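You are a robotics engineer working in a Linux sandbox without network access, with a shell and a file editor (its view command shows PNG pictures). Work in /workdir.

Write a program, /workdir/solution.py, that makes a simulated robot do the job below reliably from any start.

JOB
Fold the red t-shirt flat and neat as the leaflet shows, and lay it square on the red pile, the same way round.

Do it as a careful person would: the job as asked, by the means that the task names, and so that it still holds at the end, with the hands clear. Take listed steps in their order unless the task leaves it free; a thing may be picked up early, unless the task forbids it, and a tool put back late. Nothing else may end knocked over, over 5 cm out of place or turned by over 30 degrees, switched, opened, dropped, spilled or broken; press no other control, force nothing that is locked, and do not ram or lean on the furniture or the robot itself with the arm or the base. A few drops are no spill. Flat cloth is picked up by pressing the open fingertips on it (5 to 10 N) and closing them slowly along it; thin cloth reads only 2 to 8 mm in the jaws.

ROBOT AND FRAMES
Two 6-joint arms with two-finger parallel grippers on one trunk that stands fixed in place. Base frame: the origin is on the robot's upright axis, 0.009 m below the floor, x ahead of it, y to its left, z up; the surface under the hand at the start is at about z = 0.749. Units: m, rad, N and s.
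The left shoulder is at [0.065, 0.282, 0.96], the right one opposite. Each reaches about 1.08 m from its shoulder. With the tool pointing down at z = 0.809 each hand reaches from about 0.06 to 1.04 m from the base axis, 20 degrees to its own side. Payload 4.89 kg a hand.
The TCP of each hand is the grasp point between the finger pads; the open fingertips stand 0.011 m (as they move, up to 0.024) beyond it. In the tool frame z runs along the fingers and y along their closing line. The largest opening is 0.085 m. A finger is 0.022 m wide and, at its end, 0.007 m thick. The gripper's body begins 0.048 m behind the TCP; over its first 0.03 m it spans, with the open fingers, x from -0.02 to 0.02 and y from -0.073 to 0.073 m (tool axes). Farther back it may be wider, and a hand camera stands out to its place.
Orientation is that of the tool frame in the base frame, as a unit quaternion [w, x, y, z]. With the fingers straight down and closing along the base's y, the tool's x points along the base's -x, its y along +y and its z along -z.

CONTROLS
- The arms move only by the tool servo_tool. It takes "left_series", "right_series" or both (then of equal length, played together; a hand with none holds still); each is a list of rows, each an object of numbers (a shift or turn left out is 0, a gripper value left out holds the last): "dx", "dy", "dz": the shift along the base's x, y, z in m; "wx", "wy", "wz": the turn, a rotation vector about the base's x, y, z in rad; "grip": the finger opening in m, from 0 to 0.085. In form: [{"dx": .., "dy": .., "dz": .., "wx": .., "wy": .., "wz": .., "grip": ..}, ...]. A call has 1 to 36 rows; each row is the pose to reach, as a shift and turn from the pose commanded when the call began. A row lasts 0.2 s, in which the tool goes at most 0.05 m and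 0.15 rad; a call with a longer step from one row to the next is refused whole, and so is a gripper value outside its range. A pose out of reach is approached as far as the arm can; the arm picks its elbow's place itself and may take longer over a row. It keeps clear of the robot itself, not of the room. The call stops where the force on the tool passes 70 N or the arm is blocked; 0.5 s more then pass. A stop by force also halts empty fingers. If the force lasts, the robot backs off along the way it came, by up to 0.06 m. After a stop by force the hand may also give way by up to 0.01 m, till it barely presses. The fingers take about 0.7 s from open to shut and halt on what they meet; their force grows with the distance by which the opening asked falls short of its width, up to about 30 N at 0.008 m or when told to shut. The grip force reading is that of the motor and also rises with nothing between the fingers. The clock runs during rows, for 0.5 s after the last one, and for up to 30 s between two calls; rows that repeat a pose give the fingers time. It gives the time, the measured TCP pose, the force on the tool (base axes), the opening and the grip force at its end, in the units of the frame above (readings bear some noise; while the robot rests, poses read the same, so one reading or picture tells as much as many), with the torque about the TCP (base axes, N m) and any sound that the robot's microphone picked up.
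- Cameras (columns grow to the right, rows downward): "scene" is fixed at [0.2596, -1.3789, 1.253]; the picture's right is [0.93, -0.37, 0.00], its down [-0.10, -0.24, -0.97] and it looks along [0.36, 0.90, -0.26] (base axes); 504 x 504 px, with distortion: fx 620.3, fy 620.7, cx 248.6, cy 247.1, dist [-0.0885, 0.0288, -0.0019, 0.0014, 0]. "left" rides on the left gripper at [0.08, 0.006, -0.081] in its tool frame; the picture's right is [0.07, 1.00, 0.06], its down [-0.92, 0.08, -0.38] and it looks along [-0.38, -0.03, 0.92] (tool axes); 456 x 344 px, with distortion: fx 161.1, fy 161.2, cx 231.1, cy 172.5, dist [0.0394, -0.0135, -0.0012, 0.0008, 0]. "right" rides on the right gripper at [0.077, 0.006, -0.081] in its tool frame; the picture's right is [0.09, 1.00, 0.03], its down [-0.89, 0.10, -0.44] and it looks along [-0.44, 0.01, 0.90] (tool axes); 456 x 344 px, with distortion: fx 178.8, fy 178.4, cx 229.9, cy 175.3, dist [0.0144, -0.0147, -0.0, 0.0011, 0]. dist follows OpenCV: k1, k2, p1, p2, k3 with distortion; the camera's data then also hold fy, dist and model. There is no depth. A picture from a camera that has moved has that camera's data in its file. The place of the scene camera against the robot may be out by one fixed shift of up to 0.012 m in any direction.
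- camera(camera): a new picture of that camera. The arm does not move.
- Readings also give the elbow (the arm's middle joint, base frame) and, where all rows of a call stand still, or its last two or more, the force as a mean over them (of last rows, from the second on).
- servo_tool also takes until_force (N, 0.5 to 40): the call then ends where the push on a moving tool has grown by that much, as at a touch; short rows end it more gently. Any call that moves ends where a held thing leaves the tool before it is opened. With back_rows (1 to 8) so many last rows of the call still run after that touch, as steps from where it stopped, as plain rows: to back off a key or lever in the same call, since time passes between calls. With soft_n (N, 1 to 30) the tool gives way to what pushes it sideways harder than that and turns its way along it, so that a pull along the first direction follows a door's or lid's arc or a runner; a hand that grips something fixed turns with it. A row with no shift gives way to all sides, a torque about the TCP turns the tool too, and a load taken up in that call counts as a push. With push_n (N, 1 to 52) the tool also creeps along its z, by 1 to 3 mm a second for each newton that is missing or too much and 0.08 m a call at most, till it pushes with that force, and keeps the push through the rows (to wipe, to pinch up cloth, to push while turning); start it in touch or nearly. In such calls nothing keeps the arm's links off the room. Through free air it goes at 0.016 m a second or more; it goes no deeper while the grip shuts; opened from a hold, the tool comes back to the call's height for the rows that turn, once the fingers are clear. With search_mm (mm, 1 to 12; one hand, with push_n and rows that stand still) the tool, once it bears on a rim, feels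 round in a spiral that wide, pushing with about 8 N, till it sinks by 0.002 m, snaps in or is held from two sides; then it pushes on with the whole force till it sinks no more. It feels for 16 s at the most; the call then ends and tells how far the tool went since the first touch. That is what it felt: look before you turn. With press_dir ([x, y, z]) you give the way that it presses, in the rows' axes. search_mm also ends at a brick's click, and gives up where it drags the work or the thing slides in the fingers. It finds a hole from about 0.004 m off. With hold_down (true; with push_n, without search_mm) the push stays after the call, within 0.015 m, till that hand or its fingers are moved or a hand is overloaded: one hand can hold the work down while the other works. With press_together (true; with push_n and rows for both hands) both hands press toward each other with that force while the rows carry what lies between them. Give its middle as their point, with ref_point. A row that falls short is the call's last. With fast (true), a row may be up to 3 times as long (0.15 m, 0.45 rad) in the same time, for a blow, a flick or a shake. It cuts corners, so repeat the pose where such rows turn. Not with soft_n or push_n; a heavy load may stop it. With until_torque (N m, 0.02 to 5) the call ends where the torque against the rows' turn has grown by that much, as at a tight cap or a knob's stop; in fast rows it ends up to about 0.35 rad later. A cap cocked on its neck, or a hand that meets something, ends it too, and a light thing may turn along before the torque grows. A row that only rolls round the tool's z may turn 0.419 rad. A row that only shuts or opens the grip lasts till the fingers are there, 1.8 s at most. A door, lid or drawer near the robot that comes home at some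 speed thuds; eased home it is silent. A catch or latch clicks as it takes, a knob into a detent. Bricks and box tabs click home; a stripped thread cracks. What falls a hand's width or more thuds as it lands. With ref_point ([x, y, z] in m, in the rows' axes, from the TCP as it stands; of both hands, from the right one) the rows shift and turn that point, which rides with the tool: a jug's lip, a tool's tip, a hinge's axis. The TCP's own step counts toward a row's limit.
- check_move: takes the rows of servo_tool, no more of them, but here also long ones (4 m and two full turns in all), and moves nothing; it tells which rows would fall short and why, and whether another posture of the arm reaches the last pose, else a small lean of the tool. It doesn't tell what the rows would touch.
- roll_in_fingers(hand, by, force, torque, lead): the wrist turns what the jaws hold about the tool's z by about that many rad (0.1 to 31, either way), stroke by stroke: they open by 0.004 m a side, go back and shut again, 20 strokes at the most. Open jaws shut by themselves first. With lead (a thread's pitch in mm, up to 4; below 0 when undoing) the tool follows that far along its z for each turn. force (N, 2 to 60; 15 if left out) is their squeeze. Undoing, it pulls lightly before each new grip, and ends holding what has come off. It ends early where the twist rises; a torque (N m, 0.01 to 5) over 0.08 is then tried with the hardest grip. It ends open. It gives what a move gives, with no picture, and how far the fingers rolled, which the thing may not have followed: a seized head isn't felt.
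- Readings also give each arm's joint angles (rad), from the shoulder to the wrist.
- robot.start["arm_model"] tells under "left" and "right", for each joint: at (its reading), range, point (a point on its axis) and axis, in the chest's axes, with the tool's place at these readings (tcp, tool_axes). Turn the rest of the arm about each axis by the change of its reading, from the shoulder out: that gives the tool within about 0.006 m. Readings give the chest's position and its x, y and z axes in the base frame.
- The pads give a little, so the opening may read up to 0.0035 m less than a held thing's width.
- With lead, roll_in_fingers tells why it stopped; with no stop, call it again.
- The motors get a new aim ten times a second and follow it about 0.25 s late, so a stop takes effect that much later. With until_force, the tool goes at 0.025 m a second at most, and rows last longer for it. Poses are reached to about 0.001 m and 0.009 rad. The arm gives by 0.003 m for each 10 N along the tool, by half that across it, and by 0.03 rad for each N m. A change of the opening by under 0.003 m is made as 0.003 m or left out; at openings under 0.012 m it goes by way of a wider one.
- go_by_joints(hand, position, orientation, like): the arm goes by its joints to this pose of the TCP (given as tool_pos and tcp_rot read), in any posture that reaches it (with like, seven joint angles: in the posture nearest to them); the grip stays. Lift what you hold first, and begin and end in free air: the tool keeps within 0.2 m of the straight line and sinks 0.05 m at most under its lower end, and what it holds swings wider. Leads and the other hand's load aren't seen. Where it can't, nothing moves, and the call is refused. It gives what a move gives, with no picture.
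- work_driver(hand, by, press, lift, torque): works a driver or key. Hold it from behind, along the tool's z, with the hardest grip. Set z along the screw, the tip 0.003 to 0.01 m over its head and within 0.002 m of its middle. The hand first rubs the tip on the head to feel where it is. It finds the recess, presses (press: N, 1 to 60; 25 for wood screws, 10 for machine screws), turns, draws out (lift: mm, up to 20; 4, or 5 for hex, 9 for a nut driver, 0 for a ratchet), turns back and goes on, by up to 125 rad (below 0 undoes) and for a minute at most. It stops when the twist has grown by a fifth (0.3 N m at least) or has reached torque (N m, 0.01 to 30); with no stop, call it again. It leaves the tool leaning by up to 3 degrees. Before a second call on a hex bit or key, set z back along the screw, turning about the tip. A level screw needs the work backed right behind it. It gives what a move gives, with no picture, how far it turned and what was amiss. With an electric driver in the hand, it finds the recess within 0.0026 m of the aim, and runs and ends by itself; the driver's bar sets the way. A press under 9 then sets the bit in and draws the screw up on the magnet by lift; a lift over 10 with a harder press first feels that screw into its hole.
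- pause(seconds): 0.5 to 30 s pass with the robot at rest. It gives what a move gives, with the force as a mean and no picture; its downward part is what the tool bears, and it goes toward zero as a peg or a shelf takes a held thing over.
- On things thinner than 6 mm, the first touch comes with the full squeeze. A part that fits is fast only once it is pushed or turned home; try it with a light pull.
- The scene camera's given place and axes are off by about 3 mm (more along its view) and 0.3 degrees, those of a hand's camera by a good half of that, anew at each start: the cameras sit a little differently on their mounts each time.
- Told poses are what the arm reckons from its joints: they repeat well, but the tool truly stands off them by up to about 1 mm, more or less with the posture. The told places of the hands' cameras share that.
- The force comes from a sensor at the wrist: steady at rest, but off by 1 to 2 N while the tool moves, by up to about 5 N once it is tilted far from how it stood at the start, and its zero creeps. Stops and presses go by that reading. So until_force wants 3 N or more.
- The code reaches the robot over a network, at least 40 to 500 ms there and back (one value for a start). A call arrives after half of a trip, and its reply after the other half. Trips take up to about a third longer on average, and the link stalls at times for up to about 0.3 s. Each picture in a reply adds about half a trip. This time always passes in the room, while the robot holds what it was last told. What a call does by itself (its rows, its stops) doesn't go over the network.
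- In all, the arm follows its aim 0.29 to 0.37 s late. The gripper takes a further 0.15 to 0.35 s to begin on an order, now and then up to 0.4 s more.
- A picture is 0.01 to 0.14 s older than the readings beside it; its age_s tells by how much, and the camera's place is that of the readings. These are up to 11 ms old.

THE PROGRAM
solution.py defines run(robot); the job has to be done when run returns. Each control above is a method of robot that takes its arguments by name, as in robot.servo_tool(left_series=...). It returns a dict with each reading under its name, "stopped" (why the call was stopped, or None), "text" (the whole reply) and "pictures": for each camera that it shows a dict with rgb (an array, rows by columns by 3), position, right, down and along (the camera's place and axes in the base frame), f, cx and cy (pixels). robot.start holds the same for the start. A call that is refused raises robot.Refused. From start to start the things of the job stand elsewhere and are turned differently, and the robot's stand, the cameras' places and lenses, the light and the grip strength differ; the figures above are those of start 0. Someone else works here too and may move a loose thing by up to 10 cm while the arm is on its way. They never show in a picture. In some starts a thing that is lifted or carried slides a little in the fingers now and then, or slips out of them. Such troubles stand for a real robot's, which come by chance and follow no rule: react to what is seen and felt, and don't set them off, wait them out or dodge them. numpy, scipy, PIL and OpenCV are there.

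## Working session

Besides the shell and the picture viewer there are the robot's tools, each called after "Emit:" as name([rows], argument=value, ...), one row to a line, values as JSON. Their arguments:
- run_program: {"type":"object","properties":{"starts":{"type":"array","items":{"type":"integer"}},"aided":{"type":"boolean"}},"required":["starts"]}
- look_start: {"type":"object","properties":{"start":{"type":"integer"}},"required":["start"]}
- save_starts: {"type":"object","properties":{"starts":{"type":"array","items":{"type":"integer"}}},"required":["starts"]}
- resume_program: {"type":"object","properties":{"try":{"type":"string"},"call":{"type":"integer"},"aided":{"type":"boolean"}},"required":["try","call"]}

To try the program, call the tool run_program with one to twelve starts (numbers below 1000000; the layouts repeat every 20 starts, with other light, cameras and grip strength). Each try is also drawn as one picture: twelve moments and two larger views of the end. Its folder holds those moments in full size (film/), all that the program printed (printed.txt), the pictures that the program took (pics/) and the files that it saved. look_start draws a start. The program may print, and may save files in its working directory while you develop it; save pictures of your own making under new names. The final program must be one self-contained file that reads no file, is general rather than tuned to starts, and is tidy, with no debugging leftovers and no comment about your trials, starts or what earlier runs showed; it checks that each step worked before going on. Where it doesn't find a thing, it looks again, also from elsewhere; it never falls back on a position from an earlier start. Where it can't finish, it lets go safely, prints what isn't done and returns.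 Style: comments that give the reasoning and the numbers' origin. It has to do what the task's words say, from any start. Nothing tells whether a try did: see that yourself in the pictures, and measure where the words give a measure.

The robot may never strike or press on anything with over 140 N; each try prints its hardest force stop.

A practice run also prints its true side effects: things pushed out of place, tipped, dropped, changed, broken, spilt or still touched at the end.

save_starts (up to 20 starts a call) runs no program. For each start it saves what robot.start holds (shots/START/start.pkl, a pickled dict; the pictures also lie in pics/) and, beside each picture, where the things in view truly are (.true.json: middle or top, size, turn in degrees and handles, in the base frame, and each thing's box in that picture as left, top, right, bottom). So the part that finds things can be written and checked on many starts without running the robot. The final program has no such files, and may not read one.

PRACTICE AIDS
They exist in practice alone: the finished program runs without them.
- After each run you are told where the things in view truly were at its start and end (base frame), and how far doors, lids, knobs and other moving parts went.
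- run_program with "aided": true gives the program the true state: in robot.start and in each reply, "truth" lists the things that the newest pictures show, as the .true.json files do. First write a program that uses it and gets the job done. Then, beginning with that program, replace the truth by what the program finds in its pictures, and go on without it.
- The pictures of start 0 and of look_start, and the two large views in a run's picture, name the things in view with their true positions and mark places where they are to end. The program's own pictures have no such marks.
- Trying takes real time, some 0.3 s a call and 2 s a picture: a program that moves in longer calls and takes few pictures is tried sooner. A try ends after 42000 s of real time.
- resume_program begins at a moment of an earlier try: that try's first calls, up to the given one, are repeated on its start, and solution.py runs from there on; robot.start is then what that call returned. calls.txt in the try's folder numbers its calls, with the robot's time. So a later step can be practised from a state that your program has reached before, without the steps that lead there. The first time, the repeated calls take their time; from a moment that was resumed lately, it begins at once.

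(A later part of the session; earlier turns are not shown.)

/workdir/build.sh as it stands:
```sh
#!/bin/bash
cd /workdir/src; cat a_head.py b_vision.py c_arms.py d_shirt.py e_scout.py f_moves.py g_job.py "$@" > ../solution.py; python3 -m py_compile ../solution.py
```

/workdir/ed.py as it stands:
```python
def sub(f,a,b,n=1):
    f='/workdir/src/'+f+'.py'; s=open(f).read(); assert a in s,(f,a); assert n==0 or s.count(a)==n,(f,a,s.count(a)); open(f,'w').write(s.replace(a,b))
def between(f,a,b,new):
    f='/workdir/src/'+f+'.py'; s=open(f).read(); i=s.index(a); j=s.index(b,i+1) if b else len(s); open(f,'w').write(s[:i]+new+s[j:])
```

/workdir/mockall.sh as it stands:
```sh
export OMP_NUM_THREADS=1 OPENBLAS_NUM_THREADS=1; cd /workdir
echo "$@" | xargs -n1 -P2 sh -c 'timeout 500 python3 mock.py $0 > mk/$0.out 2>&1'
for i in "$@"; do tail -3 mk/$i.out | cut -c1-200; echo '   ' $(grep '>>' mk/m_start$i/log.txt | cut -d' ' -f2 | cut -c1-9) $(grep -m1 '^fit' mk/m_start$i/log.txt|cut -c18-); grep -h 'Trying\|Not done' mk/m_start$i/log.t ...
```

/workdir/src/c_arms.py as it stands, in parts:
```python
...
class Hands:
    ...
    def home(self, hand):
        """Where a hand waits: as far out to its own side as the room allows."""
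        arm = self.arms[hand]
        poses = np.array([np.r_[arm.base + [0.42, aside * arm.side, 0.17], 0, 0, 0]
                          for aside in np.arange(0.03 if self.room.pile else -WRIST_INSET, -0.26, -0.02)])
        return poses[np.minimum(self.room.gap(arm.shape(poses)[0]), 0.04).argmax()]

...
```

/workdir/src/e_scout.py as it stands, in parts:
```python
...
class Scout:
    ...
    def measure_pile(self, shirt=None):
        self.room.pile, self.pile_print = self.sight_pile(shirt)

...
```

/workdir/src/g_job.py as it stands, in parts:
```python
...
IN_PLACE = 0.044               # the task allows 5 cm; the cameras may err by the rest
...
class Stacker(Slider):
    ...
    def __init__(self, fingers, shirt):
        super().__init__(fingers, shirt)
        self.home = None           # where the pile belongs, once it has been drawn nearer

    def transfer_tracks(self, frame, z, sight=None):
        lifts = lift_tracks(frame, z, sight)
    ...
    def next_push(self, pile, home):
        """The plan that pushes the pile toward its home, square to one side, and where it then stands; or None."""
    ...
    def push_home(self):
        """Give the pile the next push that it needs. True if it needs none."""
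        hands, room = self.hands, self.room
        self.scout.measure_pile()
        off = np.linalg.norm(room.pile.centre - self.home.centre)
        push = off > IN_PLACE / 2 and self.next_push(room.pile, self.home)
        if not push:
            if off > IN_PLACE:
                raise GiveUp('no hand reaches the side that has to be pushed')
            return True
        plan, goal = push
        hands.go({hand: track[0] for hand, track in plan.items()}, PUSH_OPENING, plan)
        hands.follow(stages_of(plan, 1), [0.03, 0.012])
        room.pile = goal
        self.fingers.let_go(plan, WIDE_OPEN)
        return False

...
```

```bash
cd /workdir && cat src/b_vision.py src/dev.py src/x2.py
```

```text
# ---------------------------------------------------------------- pictures

def project(picture, points):
    """Pixel column and row of base-frame points, and whether the picture holds them."""
    axes = np.array([picture['right'], picture['down'], picture['along']], float)
    seen = (points - np.asarray(picture['position'])) @ axes.T
    depth = np.maximum(seen[..., 2], 1e-3)
    x, y = seen[..., 0] / depth, seen[..., 1] / depth
    k1, k2, p1, p2, k3 = picture.get('dist', (0,) * 5)
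    r2 = x * x + y * y
    gain = 1 + r2 * (k1 + r2 * (k2 + r2 * k3))
    col = picture['cx'] + picture['f'] * (x * gain + 2 * p1 * x * y + p2 * (r2 + 2 * x * x))
    row = picture['cy'] + picture.get('fy', picture['f']) * (
        y * gain + p1 * (r2 + 2 * y * y) + 2 * p2 * x * y)
    rows, cols = picture['rgb'].shape[:2]
    # Far off the axis the lens polynomial turns back into the picture.
    steady = 1 + r2 * (3 * k1 + 5 * k2 * r2) > 0.3
    return col, row, steady & (r2 < 5) & (col > 1) & (col < cols - 2) & (row > 1) & (row < rows - 2)


def greyed(picture, rim, z):
    """The picture with a flat thing of this rim painted out."""
    rgb = picture['rgb'].copy()
    pixels = np.transpose(project(picture, np.c_[rim, np.full(len(rim), z)]))
    if pixels[:, 2].any():
        cv2.fillPoly(rgb, [pixels[pixels[:, 2] > 0, :2].round().astype(np.int32)], np.median(rgb, (0, 1)))
    return dict(picture, rgb=rgb)


class Grid:
    """A square of cells on the table, on which pictures are redrawn as seen from above."""

    def __init__(self, centre, half, cell):
        self.origin = np.asarray(centre, float) - half
        self.cell = cell
        steps = np.arange(int(2 * half / cell))
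        self.xy = self.place(np.stack(np.meshgrid(steps, steps), -1))

    def place(self, pixels):
        return self.origin + np.asarray(pixels) * self.cell

    def read(self, image, points):
        pixels = np.rint((points - self.origin) / self.cell).astype(int).clip(0, len(image) - 1)
        return image[pixels[..., 1], pixels[..., 0]]

    def draw(self, picture, z):
        """The picture's colours on the plane at height z, and which cells it truly shows."""
        points = np.dstack([self.xy, np.full(self.xy.shape[:2], z)])
        col, row, shown = project(picture, points)
        col, row = (np.where(shown, m, 0).astype(np.float32) for m in (col, row))
        if 'hidden' in picture:
            shown &= cv2.remap(picture['hidden'], col, row, cv2.INTER_NEAREST) == 0
        return cv2.remap(picture['rgb'].astype(np.float32), col, row, cv2.INTER_LINEAR), shown

    def outline(self, mask):
        """The rim of a blob, anticlockwise, in steps of 2 mm."""
        rims, _ = cv2.findContours(mask.astype(np.uint8), cv2.RETR_EXTERNAL, cv2.CHAIN_APPROX_NONE)
        rim = max(rims, key=cv2.contourArea)
        if cv2.contourArea(rim, oriented=True) < 0:
            rim = rim[::-1]
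        return resample(ndimage.gaussian_filter1d(self.place(rim[:, 0]), 1.2, axis=0, mode='wrap'))


RIM_STEP = 0.002


def resample(polygon):
    closed = np.vstack([polygon, polygon[:1]])
    run = np.r_[0, np.cumsum(np.linalg.norm(np.diff(closed, axis=0), axis=1))]
    at = np.arange(0, run[-1] - RIM_STEP / 2, RIM_STEP)
    return np.stack([np.interp(at, run, closed[:, k]) for k in (0, 1)], 1)


def balanced(colours, where):
    """Colours divided by the table's own grey, which takes out each camera's cast."""
    sample = colours[where] + 1
    ratio = sample[:, 0] / sample[:, 1]
    return (colours + 1) / np.median(sample[ratio <= 1.15 * np.percentile(ratio, 15)], axis=0)


def cloth(colours):
    """Where a shirt is. Its excess of red is 0.35 to 0.6 and that of grey things about 0, in
    light or shade; a pixel that is half shirt and half table has 0.2."""
    red, weakest = colours[..., 0], colours[..., 1:].min(-1)
    return (red - weakest) / (red + weakest) > 0.21


def yellow(colours, on_cloth):
    """Where the pizza print is: its hue lies 15 to 35 degrees from the cloth's toward yellow."""
    red, green, blue = np.moveaxis(colours, -1, 0)
    hue = np.degrees(np.arctan2(np.sqrt(3) * (green - blue), 2 * red - green - blue))
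    return ndimage.binary_opening(on_cloth & (hue > np.median(hue[on_cloth]) + 11))


def lettering(colours, on_cloth):
    """Where the white lettering is: nearly as bright as the table, and far brighter than the cloth."""
    green = colours[..., 1]
    inside = ndimage.binary_erosion(ndimage.binary_fill_holes(on_cloth), iterations=3)
    return ndimage.binary_opening(inside & (green > max(0.8, 1.7 * np.median(green[on_cloth]))))


def cloth_from_above(grid, pictures, z, within):
    """Cells that are cloth in every picture that shows them, how many do, and where any shows print.

    What stands above the plane is drawn in a different place by each picture, so the
    common part is the footprint.
    """
    common = within.copy()
    count = np.zeros(within.shape, int)
    printed = np.zeros((2, *within.shape), bool)
    for picture in pictures:
        colours, shown = grid.draw(picture, z)
        if (shown & within).sum() > 500:
            colours = balanced(colours, shown & within)
            on_cloth = cloth(colours) & shown & within
            common &= ndimage.binary_fill_holes(on_cloth) | ~shown
            count += shown
            if on_cloth.any():
                printed |= [yellow(colours, on_cloth), lettering(colours, on_cloth)]
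    return common & (count > 0), count, printed


def blobs(mask, least):
    labels, n = ndimage.label(mask)
    sizes = np.bincount(labels.ravel())
    return [labels == k for k in range(1, n + 1) if sizes[k] >= least]


def edge_tensor(grid, pictures, z):
    """Strength and direction of edges on the plane z, as a mean over the pictures.

    Edges that truly lie at this height coincide and add up. Each counts as 1 at most, so
    that a faint rim weighs as much as black print.
    """
    total, count = 0, 0
    for picture in pictures:
        colours, shown = grid.draw(picture, z)
        shown = ndimage.binary_erosion(shown, iterations=4)
        level = cv2.GaussianBlur(np.log(colours + 10), (0, 0), 1.0)
        gy, gx = np.gradient(level, axis=(0, 1))
        tensor = np.stack([(gx * gx).sum(-1), (gx * gy).sum(-1), (gy * gy).sum(-1)], -1)
        tensor /= (tensor[..., 0] + tensor[..., 2] + 0.03 ** 2)[..., None]
        total = total + tensor * shown[..., None]
        count = count + shown
    return (total / np.maximum(count, 2)[..., None]).astype(np.float32)


def edges_across(tensor, angle):
    """How much more the edges run across this heading than along it."""
    return (tensor[..., 0] - tensor[..., 2]) * np.cos(2 * angle) + 2 * tensor[..., 1] * np.sin(2 * angle)


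def lattice(*ranges):
    return np.stack(np.meshgrid(*ranges, indexing='ij'), -1)


def find_table(pictures, z, on_table):
    """The table's rectangle: of those around a point on it, the one with most edge under its rim.

    Its first axis is the short one and points away from the robot.
    """
    grid = Grid(on_table, 1.1, 0.005)
    tensor = edge_tensor(grid, pictures, z)
    steps = np.arange(-220, 221) * grid.cell
    deep, wide = np.rint(np.array(TABLE_SIZE) / 2 / grid.cell).astype(int)
    cells = lattice(steps, steps)
    around_point = (np.abs(cells) < np.array(TABLE_SIZE) / 2 - 0.05).all(-1)

    def best_at(angle):
        frame = Frame(on_table, angle)
        across = edges_across(grid.read(tensor, frame.world(cells)), angle)
        long_rim = ndimage.uniform_filter1d(across, 2 * wide, axis=1) * wide
        short_rim = -ndimage.uniform_filter1d(across, 2 * deep, axis=0) * deep
        score = (np.roll(long_rim, deep, 0) + np.roll(long_rim, -deep, 0)
                 + np.roll(short_rim, wide, 1) + np.roll(short_rim, -wide, 1)) * around_point
        k = np.unravel_index(score.argmax(), score.shape)
        return score[k], angle, frame.world(cells[k])

    rough = max(best_at(a)[:2] for a in np.radians(np.arange(-90, 90, 1.5)))[1]
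    _, angle, centre = max((best_at(rough + a) for a in np.radians(np.arange(-1, 1.1, 0.25))),
                           key=lambda found: found[0])
    return Frame(centre, angle if heading(angle) @ centre > 0 else wrap(angle + np.pi), TABLE_SIZE)


def bare_table(grid, pictures, z, table):
    """Cells that most pictures show as smooth and of the table's grey."""
    within = table.outside(grid.xy) < -0.01
    votes = np.zeros(within.shape)
    for picture in pictures:
        colours, shown = grid.draw(picture, z)
        if (shown & within).mean() > 0.3 * within.mean():
            level = np.log(cv2.GaussianBlur(balanced(colours, shown & within), (0, 0), 0.8))
            spread = cv2.morphologyEx(level, cv2.MORPH_GRADIENT, np.ones((7, 7))).max(-1)
            plain = shown & (spread < 0.16) & (np.abs(level).max(-1) < 0.3)
            plain = ndimage.binary_dilation(ndimage.binary_opening(plain, iterations=4), np.ones((7, 7)))
            votes += shown * (plain - 0.45)
    return votes >= 0


def find_leaflet(pictures, z, table):
    """The leaflet's footprint, its first axis pointing from its face to its back, or None.

    It stands where neither bare table nor cloth is seen; the four edges of its leaning face
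    then fix it.
    """
    grid = Grid(table.centre, 0.75, 0.005)
    within = table.outside(grid.xy) < 0
    shirts = ndimage.binary_opening(cloth_from_above(grid, pictures, z, within)[0], iterations=8)
    covered = within & ~bare_table(grid, pictures, z, table) & ~ndimage.binary_dilation(shirts, iterations=5)
    levels = np.linspace(0, 1, 7)
    tensors = [edge_tensor(grid, pictures, z + f * LEAFLET_HEIGHT) for f in levels]
    depth, width = LEAFLET_SIZE
    along = np.linspace(-0.48, 0.48, 15) * width
    area = lattice(np.linspace(-0.45, 0.3, 5) * depth, along[::2]).reshape(-1, 2)
    centres = grid.xy[ndimage.uniform_filter(covered.astype(float), 25) > 0.7]
    best = (0, None)
    for angle in np.radians(np.arange(0, 360, 2.5)):
        turn = Frame((0, 0), angle)
        cover = grid.read(covered, centres[:, None] + turn.world(area)).mean(1)
        likely, score = centres[cover > 0.75], 30 * cover[cover > 0.75]
        if not len(likely):
            continue
        for f, tensor in zip(levels, tensors):
            back = f * LEAFLET_LEAN - depth / 2
            if f in (0, 1):
                offsets, strength = [(back, a) for a in along], edges_across(tensor, angle)
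            else:
                offsets, strength = [(back, -width / 2), (back, width / 2)], tensor[..., 0] + tensor[..., 2]
            score += grid.read(strength, likely[:, None] + turn.world(offsets)).sum(1)
        if score.max() > best[0]:
            best = (score.max(), Frame(likely[score.argmax()], angle, LEAFLET_SIZE))
    return best[1]


def find_shirts(pictures, z, table=None):
    """Rough middles of the two largest masses of cloth, the pile last: it shows the whole print.

    Until the table is known, two pictures must agree, which rules out red things in the room.
    """
    grid = Grid((0.75, 0), 0.9, 0.004)
    if table:
        within, agreeing = table.outside(grid.xy) < 0.02, 1
    else:
        within, agreeing = (grid.xy[..., 0] > 0.2) & (np.linalg.norm(grid.xy, axis=-1) < 1.35), 2
    common, count, printed = cloth_from_above(grid, pictures, z + 0.02, within)
    found = blobs(ndimage.binary_opening(common & (count >= agreeing), iterations=4), 0.014 / grid.cell ** 2)
    found = sorted(sorted(found, key=np.sum)[-2:], key=lambda blob: printed[:, blob].mean())
    return [grid.xy[blob].mean(0) for blob in found]


# ---------------- development only
import os, time, pickle, builtins
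_LOG = open('log.txt', 'w')
def log(*a):
    with np.printoptions(precision=3, suppress=True, linewidth=200):
        builtins.print(*a, file=_LOG, flush=True)
try: START = int(os.getcwd().split('start')[-1].split('_')[0])
except ValueError: START = 0
class Spy:
    def __init__(s, robot):
        s.r = robot; s.start = robot.start; s.Refused = robot.Refused; s.n = 0; s.t0 = time.time(); s.truth = None; s.all = []; s.t = 0
    def camera(s, camera):
        r = s.r.camera(camera=camera); s.n += 1
        s.all = r.get('truth', [])
        for t in s.all:
            if t['name'] == 'red t-shirt' and t != s.truth:
                new = s.truth is None or t['own_corners'] != s.truth['own_corners']
                s.truth = t
                if new: log(f'#{s.n}   truth', t['own_corners'], t['neck'], t['top_z'], t['lies_open'])
        return r
    def servo_tool(s, **k):
        import sys
        f = sys._getframe(1); names = []
        while f and len(names) < 2:
            if f.f_code.co_name not in ('play', 'follow'): names.append(f.f_code.co_name)
            f = f.f_back
        r = s.r.servo_tool(**k); s.n += 1
        if names[0] != 'go' or r['stopped']:
            log(f"#{s.n} [{time.time()-s.t0:.0f} t={r['time']} +{r['time']-s.t:.1f}] {names[0]}", *[f"{h[0]}:{np.round(r[h+'_tool_pos'],3).tolist()} F{r[h+'_ft_force']} w{r[h+'_width']} g{r[h+'_finger_force']}".replace(', ', ' ') for h in HANDS if h+'_series' in k], (r['stopped'] or '')[11:75])
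        s.t = r['time']
        return r
    def __getattr__(s, name):
        s.n += 1
        return getattr(s.r, name)
_pic = Hands.picture
def _picture(self, hand):
    p = _pic(self, hand)
    os.makedirs('pk', exist_ok=True); pickle.dump(p, open(f'pk/{self.robot.n:03d}_{hand}.pkl', 'wb'))
    return p
Hands.picture = _picture
def mvs(job, centre, z, name, hand='right'):
    h = job.hands; pics = []
    for d in ((0, 0), (0.1, 0.02), (0.02, 0.11), (-0.11, 0.03), (-0.02, -0.11)):
        pics.append(h.look(centre - [0.03, 0], z - job.room.z + 0.26, centre + d, [hand]))
    pickle.dump((pics, centre, z, h.robot.all), open(name + '.mvs', 'wb'))

def _trace(name):
    cls = next(c for c in (Slider, Spreader, Folder, Stacker, Job) if name in vars(c)); f = getattr(cls, name)
    def g(self, *a, **k):
        log(f'>> {name} cpu={time.process_time():.0f}')
        r = f(self, *a, **k)
        if name == 'bring_within_reach' and r: log('slide', a[1].centre, np.degrees(a[1].angle).round(), r.centre, np.degrees(r.angle).round())
        return r
    setattr(cls, name, g)
for _n in ('shake_out','hang_from_one_hand','fetch','lay_by_hem','bring_within_reach','fold_side','fold_hem','put_on_pile','put_down','trail','take_off_pile','push_home'): _trace(_n)
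_fit = Sight.fit
def _f(self, outline, *a):
    frame, misfit = _fit(self, outline, *a); log('fit', np.ptp(outline, axis=0), round(misfit, 3), frame.centre, round(np.degrees(frame.angle), 1)); return frame, misfit
Sight.fit = _f
_tp = Stacker.transfer_plan
def _t(self, sight):
    plan = _tp(self, sight); P = np.array(list(plan.values())); inw = P[::-1, :, :2] - P[:, :, :2]; inw /= np.linalg.norm(inw, axis=-1, keepdims=True)
    log('toe', round(self.planner.plan(self.transfer_tracks(self.shirt.frame, self.room.z, sight))[0], 1), np.degrees(dot(P[..., 4:], inw)).round().astype(int).tolist()); return plan
Stacker.transfer_plan = _t
_sight = Scout.sight_shirt
def _s(self):
    r = self.hands.robot
    s = _sight(self)
    if s: pickle.dump((self.room.z, s.rim, s.pizza, r.truth), open(f'pk/{r.n:03d}.sight', 'wb')); log('sight', r.n, s.centre, round(s.area, 4))
    self.count = getattr(self, 'count', 0) + 1
    if time.time() - r.t0 > LIMIT or self.count > 26: raise GiveUp('time')
    return s
Scout.sight_shirt = _s
def print(*a): log('PRINT', *a); builtins.print(str(a[-1])[-70:])
LIMIT = 5400
_pd = Job.put_down
def _p(self):
    self.fails = getattr(self, 'fails', 0) + 1
    for h in (*HANDS, 'scene'): self.hands.robot.camera(camera=h)
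    if self.fails == 14: raise GiveUp('fails')
    return _pd(self)
Job.put_down = _p
_mp = Scout.measure_pile
def _m(self, *a):
    _mp(self, *a); r = self.room; f = lambda F: (F.centre, F.angle)
    log('pile', self.hands.robot.n, r.pile.centre, round(np.degrees(r.pile.angle), 1), r.pile.size, round(r.pile_height, 4), [(t['centre'], t['yaw'] + 90) for t in self.hands.robot.all if t['name'].startswith('folded')])
    if not os.path.exists('room.pkl'): pickle.dump(dict(z=r.z, table=f(r.table), leaflet=f(r.leaflet), pile=f(r.pile), pile_height=r.pile_height, heap=(self.shirt_at, 0)), open('room.pkl', 'wb'))
Scout.measure_pile = _m
_rest = Job.rest
def _r(job):
    if job.room.pile_height > 0.075:
        job.hands.robot.camera(camera='scene')
        mvs(job, job.room.pile.centre, job.room.z + job.room.pile_height - FOLDED_HEIGHT, 'end')
    return _rest(job)
Job.rest = _r
_run = run
def run(robot): _run(Spy(robot))
```

```bash
cd /workdir && grep -n -i 'push' mock.py | cut -c1-220; grep -A12 -m3 '>> push_home' mk/m_start0/log.txt | cut -c1-200 | head -40
```

```text
33:    def servo_tool(s,left_series=None,right_series=None,fast=False,until_force=None,push_n=None,**k):
41:                if np.linalg.norm(p-s.p[h])>.05*m+.01*bool(push_n) or Rotation.from_matrix(Rm@s.R[h].T).magnitude()>.15*m: raise s.Refused(f'row {j} too long {np.linalg.norm(p-s.p[h])} {Rotation.from_matrix(Rm@s.R[h].
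46:                if push_n and s.w[h]>.06 and np.linalg.norm((s.tip(h)-t0[h])[:2])>.005: pen=0
47:                if push_n or pen>0:
50:                    elif pen>.004 and not push_n: warn('  !! pressed',h,round(pen,3))
58:                if h in s.hold and push_n: s.hold[h]=(s.tip(h)[:2],P[h][3])
65:        if push_n and all(s.w[h]>.06 for h in ser):
69:        if s.hold or push_n or (not until_force and min(min(s.tip(h)[2],t0[h][2]) for h in ser)<s.z+.04): s.awake+=s.t-T
>> push_home cpu=79
pile 105 [ 0.626 -0.395] -18.8 [0.244 0.202] 0.085 []
#107 [79 t=239.9 +3.5] push_home l:[0.576 -0.378 0.769] F[0 0 0] w0.075 g20 
#108 [79 t=241.6 +1.7] let_go l:[0.557 -0.371 0.89] F[0 0 0] w0.085 g20 
>> push_home cpu=79
pile 110 [ 0.712 -0.424] -18.4 [0.243 0.203] 0.085 []
#112 [80 t=255.0 +2.9] push_home r:[0.735 -0.356 0.766] F[0 0 0] w0.075 g20 
#113 [80 t=256.7 +1.7] let_go r:[0.746 -0.327 0.878] F[0 0 0] w0.085 g20 
>> push_home cpu=79
pile 115 [ 0.692 -0.482] -19.1 [0.244 0.204] 0.085 []
#117 [80 t=269.1 +2.7] push_home r:[0.664 -0.564 0.766] F[0 0 0] w0.075 g20 
#118 [80 t=270.8 +1.7] let_go r:[0.654 -0.592 0.878] F[0 0 0] w0.085 g20 
>> push_home cpu=79
pile 120 [ 0.708 -0.438] -18.4 [0.244 0.203] 0.085 []
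#122 [80 t=282.8 +2.7] push_home r:[0.736 -0.356 0.766] F[0 0 0] w0.075 g20 
#123 [80 t=284.5 +1.7] let_go r:[0.746 -0.327 0.878] F[0 0 0] w0.085 g20 
>> push_home cpu=80
pile 125 [ 0.692 -0.482] -18.4 [0.244 0.202] 0.085 []
#127 [81 t=295.7 +2.7] push_home r:[0.664 -0.564 0.766] F[0 0 0] w0.075 g20 
#128 [81 t=297.4 +1.7] let_go r:[0.654 -0.592 0.878] F[0 0 0] w0.085 g20 
>> push_home cpu=80
```

```bash
cd /workdir && ls runs | tail -13; for d in runs/041*; do echo $d; grep -A200 -m1 '>> push_home' $d/log.txt | grep '^pile' | cut -c1-70 | head -5; grep -m1 '^pile' $d/log.txt | cut -c1-70; done 2>&1 | head -90
```

```text
040_start7
041_start39
041_start419
041_start600
041_start601
041_start602
041_start603
041_start604
041_start605
041_start606
041_start607
041_start608
041_start609
runs/041_start39
pile 124 [ 0.581 -0.486] 13.2 [0.237 0.217] 0.0847 []
pile 129 [ 0.592 -0.568] 7.1 [0.237 0.217] 0.0847 []
pile 134 [ 0.591 -0.569] 7.5 [0.237 0.217] 0.0847 []
pile 139 [ 0.591 -0.569] 7.6 [0.237 0.217] 0.0847 []
pile 144 [ 0.592 -0.569] 7.5 [0.237 0.217] 0.0847 []
pile 18 [ 0.581 -0.588] 13.3 [0.23 0.21] 0.0597 []
runs/041_start419
pile 165 [ 0.834 -0.274] 14.8 [0.239 0.216] 0.0845 []
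pile 170 [ 0.857 -0.407] 9.5 [0.24  0.216] 0.0845 []
pile 175 [ 0.881 -0.507] 9.3 [0.236 0.214] 0.0845 []
pile 18 [ 0.891 -0.52 ] 14.3 [0.229 0.208] 0.0595 []
runs/041_start600
pile 122 [ 0.63  -0.373] -22.1 [0.237 0.217] 0.0847 []
pile 127 [ 0.718 -0.394] -18.4 [0.237 0.217] 0.0847 []
pile 132 [ 0.686 -0.446] -27.9 [0.236 0.217] 0.0847 []
pile 18 [ 0.682 -0.455] -19.4 [0.228 0.209] 0.0597 []
runs/041_start601
pile 18 [ 0.612 -0.437] 8.7 [0.222 0.202] 0.0615 []
runs/041_start602
pile 18 [ 0.5   -0.547] -8.7 [0.225 0.205] 0.0595 []
runs/041_start603
pile 18 [ 0.616 -0.469] 11.9 [0.23 0.21] 0.0607 []
runs/041_start604
pile 18 [ 0.519 -0.446] 28.4 [0.227 0.21 ] 0.062 []
runs/041_start605
pile 18 [ 0.622 -0.399] -33.3 [0.225 0.21 ] 0.0611 []
runs/041_start606
pile 18 [ 0.599 -0.467] -13.1 [0.226 0.208] 0.0589 []
runs/041_start607
pile 136 [ 0.612 -0.399] -29.5 [0.235 0.239] 0.0844 []
pile 141 [ 0.549 -0.52 ] -34.6 [0.234 0.239] 0.0844 []
pile 146 [ 0.528 -0.562] -34.9 [0.234 0.238] 0.0844 []
pile 18 [ 0.529 -0.578] -24.6 [0.226 0.209] 0.0594 []
runs/041_start608
pile 139 [ 0.616 -0.389] 16.7 [0.232 0.217] 0.0843 []
pile 144 [ 0.623 -0.442] 10.9 [0.232 0.216] 0.0843 []
pile 18 [ 0.634 -0.451] 17.4 [0.229 0.208] 0.0593 []
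runs/041_start609
pile 123 [ 0.567 -0.466] -23.2 [0.236 0.207] 0.0859 []
pile 128 [ 0.538 -0.516] -28.9 [0.235 0.207] 0.0859 []
pile 18 [ 0.546 -0.519] -18.4 [0.226 0.208] 0.0609 []
```

```bash
cd /workdir && cat > e.py <<'EOF'
from ed import *
sub('g_job', '''        self.home = None           # where the pile belongs, once it has been drawn nearer
''', '''        self.home = None           # where the pile belongs, once it has been drawn nearer
        self.astray = np.inf       # how far from there it was last seen
''')
sub('g_job', '''        """Give the pile the next push that it needs. True if it needs none."""
        hands, room = self.hands, self.room
        self.scout.measure_pile()
        off = np.linalg.norm(room.pile.centre - self.home.centre)
        push = off > IN_PLACE / 2 and self.next_push(room.pile, self.home)
        if not push:
            if off > IN_PLACE:
''', '''        """Give the pile the next push that it needs. True if it needs none, or is in place and gains no more."""
        hands, room = self.hands, self.room
        self.scout.measure_pile()
        before, self.astray = self.astray, np.linalg.norm(room.pile.centre - self.home.centre)
        enough = IN_PLACE / 2 if self.astray < before - 0.005 else IN_PLACE
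        push = self.astray > enough and self.next_push(room.pile, self.home)
        if not push:
            if self.astray > IN_PLACE:
''')
EOF
python3 e.py && ./build.sh dev.py x2.py && time ./mockall.sh 0 7
```

```text
room 0 sim 291 awake 113 cpu 82 on pile [-0.12  -0.101] [0.126 0.103]
    shake_out lay_by_he fold_side fold_side fold_hem put_on_pi push_home push_home push_home push_home 0.007 [0.689 0.036] 72.0
room 7 sim 346 awake 130 cpu 68 on pile [-0.12  -0.103] [0.126 0.102]
    shake_out lay_by_he fold_side fold_side fold_hem bring_wit fold_hem put_on_pi bring_wit put_on_pi push_home push_home push_home 0.006 [ 0.75 -0.269] 245.4
real	1m22.338s
user	2m25.600s
sys	0m2.100s
```

Emit:
run_program(starts=[610,611,612,613,614,615,616,617,618,619,207,415])

```text
start 610: the program ran to its end; ended at 329 s after 128 calls; force stops 0; side effects: none; picture: runs/042_start610/film.png
truly, at the start (base frame, m): red t-shirt middle [0.592, 0.119, 0.762], its own corners (two of the hem, then the upper outer ends) [[0.513, 0.138, 0.733], [0.581, 0.09, 0.736], [0.581, 0.033, 0.733], [0.535, 0.207, 0.733]], the middle of its top edge [0.691, 0.097, 0.741], 18% lying open; folded red t-shirt middle [0.51, -0.225, 0.784], turned -121.0 degrees; folded red t-shirt middle [0.508, -0.229, 0.763], turned -120.0 degrees; folded red t-shirt middle [0.516, -0.226, 0.742], turned -122.0 degrees; shirt leaflet middle [0.82, -0.272, 0.864], turned -92.0 degrees
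truly, at the end (base frame, m): red t-shirt middle [0.509, -0.21, 0.81], its own corners (two of the hem, then the upper outer ends) [[0.645, -0.206, 0.803], [0.598, -0.312, 0.798], [0.528, -0.239, 0.809], [0.525, -0.197, 0.802]], the middle of its top edge [0.616, -0.256, 0.796], 24% lying open; folded red t-shirt middle [0.51, -0.225, 0.784], turned -121.0 degrees; folded red t-shirt middle [0.508, -0.229, 0.763], turned -120.0 degrees
On the pile: the print is 11 mm off, the cloth juts out by 10 mm.
The shirt lies folded on the pile.

start 611: the program ran to its end; ended at 326 s after 126 calls; force stops 0; side effects: none; picture: runs/042_start611/film.png
truly, at the start (base frame, m): red t-shirt middle [0.634, -0.038, 0.762], its own corners (two of the hem, then the upper outer ends) [[0.561, -0.003, 0.733], [0.617, -0.063, 0.736], [0.606, -0.119, 0.733], [0.596, 0.061, 0.733]], the middle of its top edge [0.726, -0.081, 0.741], 18% lying open; shirt leaflet middle [0.871, -0.454, 0.864], turned -91.0 degrees; folded red t-shirt middle [0.567, -0.519, 0.783], turned -79.0 degrees; folded red t-shirt middle [0.573, -0.52, 0.763], turned -78.0 degrees; folded red t-shirt middle [0.578, -0.512, 0.742], turned -80.0 degrees
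truly, at the end (base frame, m): red t-shirt middle [0.554, -0.519, 0.809], its own corners (two of the hem, then the upper outer ends) [[0.678, -0.449, 0.8], [0.669, -0.539, 0.806], [0.552, -0.496, 0.811], [0.583, -0.57, 0.812]], the middle of its top edge [0.672, -0.484, 0.805], 26% lying open; folded red t-shirt middle [0.567, -0.519, 0.783], turned -79.0 degrees; folded red t-shirt middle [0.574, -0.519, 0.763], turned -78.0 degrees; folded red t-shirt middle [0.577, -0.512, 0.742], turned -80.0 degrees
On the pile: the print is 13 mm off, the cloth juts out by 4 mm.
The shirt lies folded on the pile.

start 612: the program ran to its end; ended at 684 s after 251 calls; force stops 0; side effects: none; picture: runs/042_start612/film.png
truly, at the start (base frame, m): red t-shirt middle [0.638, -0.065, 0.761], its own corners (two of the hem, then the upper outer ends) [[0.559, -0.046, 0.732], [0.627, -0.093, 0.735], [0.627, -0.15, 0.732], [0.58, 0.023, 0.732]], the middle of its top edge [0.737, -0.087, 0.74], 18% lying open; folded red t-shirt middle [0.46, -0.551, 0.783], turned -99.0 degrees; folded red t-shirt middle [0.461, -0.559, 0.762], turned -98.0 degrees; shirt leaflet middle [0.797, -0.592, 0.863], turned -89.0 degrees; folded red t-shirt middle [0.467, -0.556, 0.741], turned -100.0 degrees
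truly, at the end (base frame, m): red t-shirt middle [0.616, 0.007, 0.74], its own corners (two of the hem, then the upper outer ends) [[0.854, 0.051, 0.732], [0.851, -0.085, 0.733], [0.476, -0.125, 0.739], [0.607, 0.114, 0.732]], the middle of its top edge [0.434, 0.043, 0.74], 69% lying open; folded red t-shirt middle [0.46, -0.551, 0.783], turned -99.0 degrees; folded red t-shirt middle [0.461, -0.559, 0.762], turned -98.0 degrees; folded red t-shirt middle [0.467, -0.556, 0.741], turned -100.0 degrees
a move was refused: row 2 steps farther than a row can; nothing moved
a hand has missed some layers of the crease
a hand has missed some layers of the crease
a hand has missed some layers of the crease
a hand has missed some layers of the crease
On the pile: the print is 12 mm off, the cloth juts out by 23 mm.
Not done: folding the shirt and laying it on the pile (time).

start 613: the program ran to its end; ended at 353 s after 139 calls; force stops 0; side effects: none; picture: runs/042_start613/film.png
truly, at the start (base frame, m): red t-shirt middle [0.687, 0.023, 0.764], its own corners (two of the hem, then the upper outer ends) [[0.62, 0.067, 0.736], [0.667, -0.001, 0.739], [0.648, -0.055, 0.735], [0.663, 0.125, 0.735]], the middle of its top edge [0.773, -0.033, 0.744], 17% lying open; folded red t-shirt middle [0.602, -0.456, 0.786], turned -93.0 degrees; folded red t-shirt middle [0.607, -0.463, 0.765], turned -92.0 degrees; folded red t-shirt middle [0.61, -0.459, 0.745], turned -95.0 degrees
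truly, at the end (base frame, m): red t-shirt middle [0.599, -0.464, 0.811], its own corners (two of the hem, then the upper outer ends) [[0.721, -0.424, 0.801], [0.709, -0.544, 0.804], [0.638, -0.526, 0.817], [0.637, -0.434, 0.812]], the middle of its top edge [0.715, -0.479, 0.802], 26% lying open; folded red t-shirt middle [0.602, -0.456, 0.786], turned -93.0 degrees; folded red t-shirt middle [0.607, -0.463, 0.765], turned -92.0 degrees; folded red t-shirt middle [0.61, -0.459, 0.745], turned -95.0 degrees
On the pile: the print is 16 mm off, the cloth juts out by 4 mm.
The shirt lies folded on the pile.

start 614: the program ran to its end; ended at 335 s after 128 calls; force stops 0; side effects: none; picture: runs/042_start614/film.png
truly, at the start (base frame, m): red t-shirt middle [0.635, 0.025, 0.761], its own corners (two of the hem, then the upper outer ends) [[0.556, 0.011, 0.733], [0.637, -0.006, 0.736], [0.659, -0.058, 0.733], [0.548, 0.083, 0.733]], the middle of its top edge [0.736, 0.043, 0.741], 18% lying open; folded red t-shirt middle [0.518, -0.362, 0.783], turned -100.0 degrees; shirt leaflet middle [0.866, -0.401, 0.864], turned -93.0 degrees; folded red t-shirt middle [0.519, -0.376, 0.762], turned -99.0 degrees; folded red t-shirt middle [0.526, -0.372, 0.742], turned -101.0 degrees
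truly, at the end (base frame, m): red t-shirt middle [0.506, -0.362, 0.809], its own corners (two of the hem, then the upper outer ends) [[0.64, -0.346, 0.804], [0.605, -0.402, 0.809], [0.504, -0.392, 0.807], [0.538, -0.34, 0.812]], the middle of its top edge [0.624, -0.378, 0.809], 25% lying open; folded red t-shirt middle [0.518, -0.362, 0.783], turned -100.0 degrees; folded red t-shirt middle [0.519, -0.376, 0.762], turned -99.0 degrees; folded red t-shirt middle [0.526, -0.372, 0.742], turned -101.0 degrees
On the pile: the print is 7 mm off, the cloth juts out by 4 mm.
The shirt lies folded on the pile.

start 615: the program ran to its end; ended at 602 s after 234 calls; force stops 0; side effects: none; picture: runs/042_start615/film.png
truly, at the start (base frame, m): red t-shirt middle [0.924, 0.008, 0.776], its own corners (two of the hem, then the upper outer ends) [[0.878, 0.074, 0.748], [0.897, -0.006, 0.75], [0.86, -0.049, 0.747], [0.939, 0.112, 0.747]], the middle of its top edge [0.984, -0.075, 0.756], 18% lying open; folded red t-shirt middle [0.505, -0.241, 0.798], turned -156.0 degrees; folded red t-shirt middle [0.498, -0.248, 0.777], turned -155.0 degrees; folded red t-shirt middle [0.507, -0.249, 0.757], turned -157.0 degrees; shirt leaflet middle [0.793, -0.382, 0.879], turned -140.0 degrees
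truly, at the end (base frame, m): red t-shirt middle [0.495, -0.228, 0.821], its own corners (two of the hem, then the upper outer ends) [[0.638, -0.273, 0.792], [0.473, -0.367, 0.817], [0.546, -0.256, 0.819], [0.551, -0.221, 0.824]], the middle of its top edge [0.536, -0.339, 0.82], 31% lying open; folded red t-shirt middle [0.505, -0.241, 0.798], turned -156.0 degrees; folded red t-shirt middle [0.498, -0.248, 0.777], turned -155.0 degrees; folded red t-shirt middle [0.507, -0.249, 0.757], turned -157.0 degrees
On the pile: the print is 21 mm off, the cloth juts out by 17 mm.
The shirt lies folded on the pile.

start 616: the program ran to its end; ended at 329 s after 127 calls; force stops 0; side effects: none; picture: runs/042_start616/film.png
truly, at the start (base frame, m): red t-shirt middle [0.644, -0.017, 0.768], its own corners (two of the hem, then the upper outer ends) [[0.564, -0.006, 0.74], [0.636, -0.047, 0.742], [0.641, -0.104, 0.739], [0.579, 0.065, 0.739]], the middle of its top edge [0.745, -0.031, 0.747], 18% lying open; shirt leaflet middle [0.901, -0.367, 0.871], turned -81.0 degrees; folded red t-shirt middle [0.599, -0.505, 0.79], turned -74.0 degrees; folded red t-shirt middle [0.606, -0.505, 0.769], turned -73.0 degrees; folded red t-shirt middle [0.61, -0.497, 0.748], turned -75.0 degrees
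truly, at the end (base frame, m): red t-shirt middle [0.586, -0.504, 0.815], its own corners (two of the hem, then the upper outer ends) [[0.702, -0.412, 0.803], [0.69, -0.495, 0.818], [0.607, -0.466, 0.814], [0.64, -0.527, 0.813]], the middle of its top edge [0.706, -0.474, 0.813], 27% lying open; folded red t-shirt middle [0.599, -0.505, 0.79], turned -74.0 degrees; folded red t-shirt middle [0.606, -0.505, 0.769], turned -73.0 degrees; folded red t-shirt middle [0.61, -0.497, 0.748], turned -75.0 degrees
On the pile: the print is 5 mm off, the cloth juts out by 7 mm.
The shirt lies folded on the pile.

start 617: the program ran to its end; ended at 402 s after 141 calls; force stops 0; side effects: none; picture: runs/042_start617/film.png
truly, at the start (base frame, m): red t-shirt middle [0.538, -0.037, 0.76], its own corners (two of the hem, then the upper outer ends) [[0.463, -0.006, 0.732], [0.522, -0.063, 0.735], [0.514, -0.12, 0.731], [0.495, 0.059, 0.731]], the middle of its top edge [0.632, -0.075, 0.74], 18% lying open; folded red t-shirt middle [0.535, -0.495, 0.782], turned -100.0 degrees; folded red t-shirt middle [0.536, -0.51, 0.761], turned -99.0 degrees; folded red t-shirt middle [0.542, -0.504, 0.741], turned -102.0 degrees; shirt leaflet middle [0.838, -0.423, 0.863], turned -90.0 degrees
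truly, at the end (base frame, m): red t-shirt middle [0.523, -0.496, 0.808], its own corners (two of the hem, then the upper outer ends) [[0.66, -0.492, 0.794], [0.617, -0.542, 0.802], [0.436, -0.539, 0.803], [0.552, -0.53, 0.815]], the middle of its top edge [0.642, -0.528, 0.795], 25% lying open; folded red t-shirt middle [0.535, -0.495, 0.782], turned -100.0 degrees; folded red t-shirt middle [0.536, -0.51, 0.761], turned -99.0 degrees; folded red t-shirt middle [0.542, -0.504, 0.741], turned -102.0 degrees
On the pile: the print is 12 mm off, the cloth juts out by 5 mm.
The shirt lies folded on the pile.

start 618: the program ran to its end; ended at 364 s after 126 calls; force stops 0; side effects: none; picture: runs/042_start618/film.png
truly, at the start (base frame, m): red t-shirt middle [0.619, -0.051, 0.77], its own corners (two of the hem, then the upper outer ends) [[0.543, -0.024, 0.741], [0.605, -0.079, 0.744], [0.6, -0.135, 0.741], [0.571, 0.043, 0.741]], the middle of its top edge [0.716, -0.084, 0.749], 18% lying open; shirt leaflet middle [0.818, -0.487, 0.873], turned -92.0 degrees; folded red t-shirt middle [0.486, -0.529, 0.792], turned -96.0 degrees; folded red t-shirt middle [0.488, -0.538, 0.771], turned -95.0 degrees; folded red t-shirt middle [0.494, -0.535, 0.75], turned -98.0 degrees
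truly, at the end (base frame, m): red t-shirt middle [0.473, -0.53, 0.816], its own corners (two of the hem, then the upper outer ends) [[0.583, -0.505, 0.821], [0.579, -0.598, 0.819], [0.5, -0.5, 0.816], [0.499, -0.574, 0.817]], the middle of its top edge [0.6, -0.549, 0.815], 27% lying open; folded red t-shirt middle [0.486, -0.529, 0.792], turned -96.0 degrees; folded red t-shirt middle [0.488, -0.538, 0.771], turned -95.0 degrees; folded red t-shirt middle [0.494, -0.535, 0.75], turned -98.0 degrees
On the pile: the print is 10 mm off, the cloth juts out by 4 mm.
The shirt lies folded on the pile.

start 619: the program ran to its end; ended at 377 s after 139 calls; force stops 0; side effects: none; picture: runs/042_start619/film.png
truly, at the start (base frame, m): red t-shirt middle [0.674, -0.036, 0.764], its own corners (two of the hem, then the upper outer ends) [[0.615, 0.019, 0.736], [0.65, -0.056, 0.738], [0.623, -0.106, 0.735], [0.667, 0.069, 0.735]], the middle of its top edge [0.75, -0.104, 0.744], 18% lying open; folded red t-shirt middle [0.584, -0.587, 0.786], turned -76.0 degrees; folded red t-shirt middle [0.59, -0.592, 0.765], turned -75.0 degrees; folded red t-shirt middle [0.595, -0.582, 0.745], turned -78.0 degrees
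truly, at the end (base frame, m): red t-shirt middle [0.59, -0.594, 0.81], its own corners (two of the hem, then the upper outer ends) [[0.696, -0.537, 0.811], [0.704, -0.636, 0.808], [0.548, -0.633, 0.806], [0.645, -0.618, 0.807]], the middle of its top edge [0.714, -0.581, 0.798], 27% lying open; folded red t-shirt middle [0.597, -0.588, 0.786], turned -83.0 degrees; folded red t-shirt middle [0.603, -0.589, 0.765], turned -82.0 degrees; folded red t-shirt middle [0.607, -0.577, 0.745], turned -84.0 degrees
On the pile: the print is 13 mm off, the cloth juts out by 7 mm.
The shirt lies folded on the pile.

start 207: the program ran to its end; ended at 677 s after 242 calls; force stops 0; side effects: none; picture: runs/042_start207/film.png
truly, at the start (base frame, m): red t-shirt middle [0.917, -0.137, 0.779], its own corners (two of the hem, then the upper outer ends) [[0.884, -0.063, 0.75], [0.888, -0.146, 0.753], [0.843, -0.181, 0.75], [0.952, -0.037, 0.75]], the middle of its top edge [0.961, -0.229, 0.758], 18% lying open; folded red t-shirt middle [0.594, -0.5, 0.801], turned -113.0 degrees; folded red t-shirt middle [0.597, -0.505, 0.78], turned -112.0 degrees; folded red t-shirt middle [0.606, -0.501, 0.759], turned -115.0 degrees
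truly, at the end (base frame, m): red t-shirt middle [0.965, -0.183, 0.756], its own corners (two of the hem, then the upper outer ends) [[0.772, -0.377, 0.751], [0.729, -0.047, 0.754], [1.027, 0.082, 0.763], [1.066, -0.408, 0.775]], the middle of its top edge [0.975, -0.188, 0.755], 69% lying open; folded red t-shirt middle [0.594, -0.5, 0.801], turned -113.0 degrees; folded red t-shirt middle [0.597, -0.505, 0.78], turned -112.0 degrees; folded red t-shirt middle [0.606, -0.501, 0.759], turned -115.0 degrees
Not done: folding the shirt and laying it on the pile (time).

start 415: the program ran to its end; ended at 638 s after 234 calls; force stops 0; side effects: none; picture: runs/042_start415/film.png
truly, at the start (base frame, m): red t-shirt middle [0.924, 0.008, 0.778], its own corners (two of the hem, then the upper outer ends) [[0.878, 0.074, 0.75], [0.897, -0.006, 0.753], [0.86, -0.049, 0.749], [0.939, 0.112, 0.749]], the middle of its top edge [0.984, -0.075, 0.758], 18% lying open; folded red t-shirt middle [0.505, -0.241, 0.8], turned -156.0 degrees; folded red t-shirt middle [0.498, -0.248, 0.779], turned -155.0 degrees; folded red t-shirt middle [0.507, -0.249, 0.759], turned -157.0 degrees; shirt leaflet middle [0.793, -0.383, 0.881], turned -140.0 degrees
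truly, at the end (base frame, m): red t-shirt middle [0.505, -0.24, 0.827], its own corners (two of the hem, then the upper outer ends) [[0.634, -0.31, 0.811], [0.487, -0.351, 0.812], [0.484, -0.265, 0.822], [0.497, -0.288, 0.819]], the middle of its top edge [0.567, -0.339, 0.812], 26% lying open; folded red t-shirt middle [0.505, -0.241, 0.8], turned -156.0 degrees; folded red t-shirt middle [0.498, -0.248, 0.779], turned -155.0 degrees; folded red t-shirt middle [0.507, -0.249, 0.759], turned -157.0 degrees
e held thing left the tool; the commanded pose is now the measured one
On the pile: the print is 20 mm off, the cloth juts out by 2 mm.
The shirt lies folded on the pile.
```

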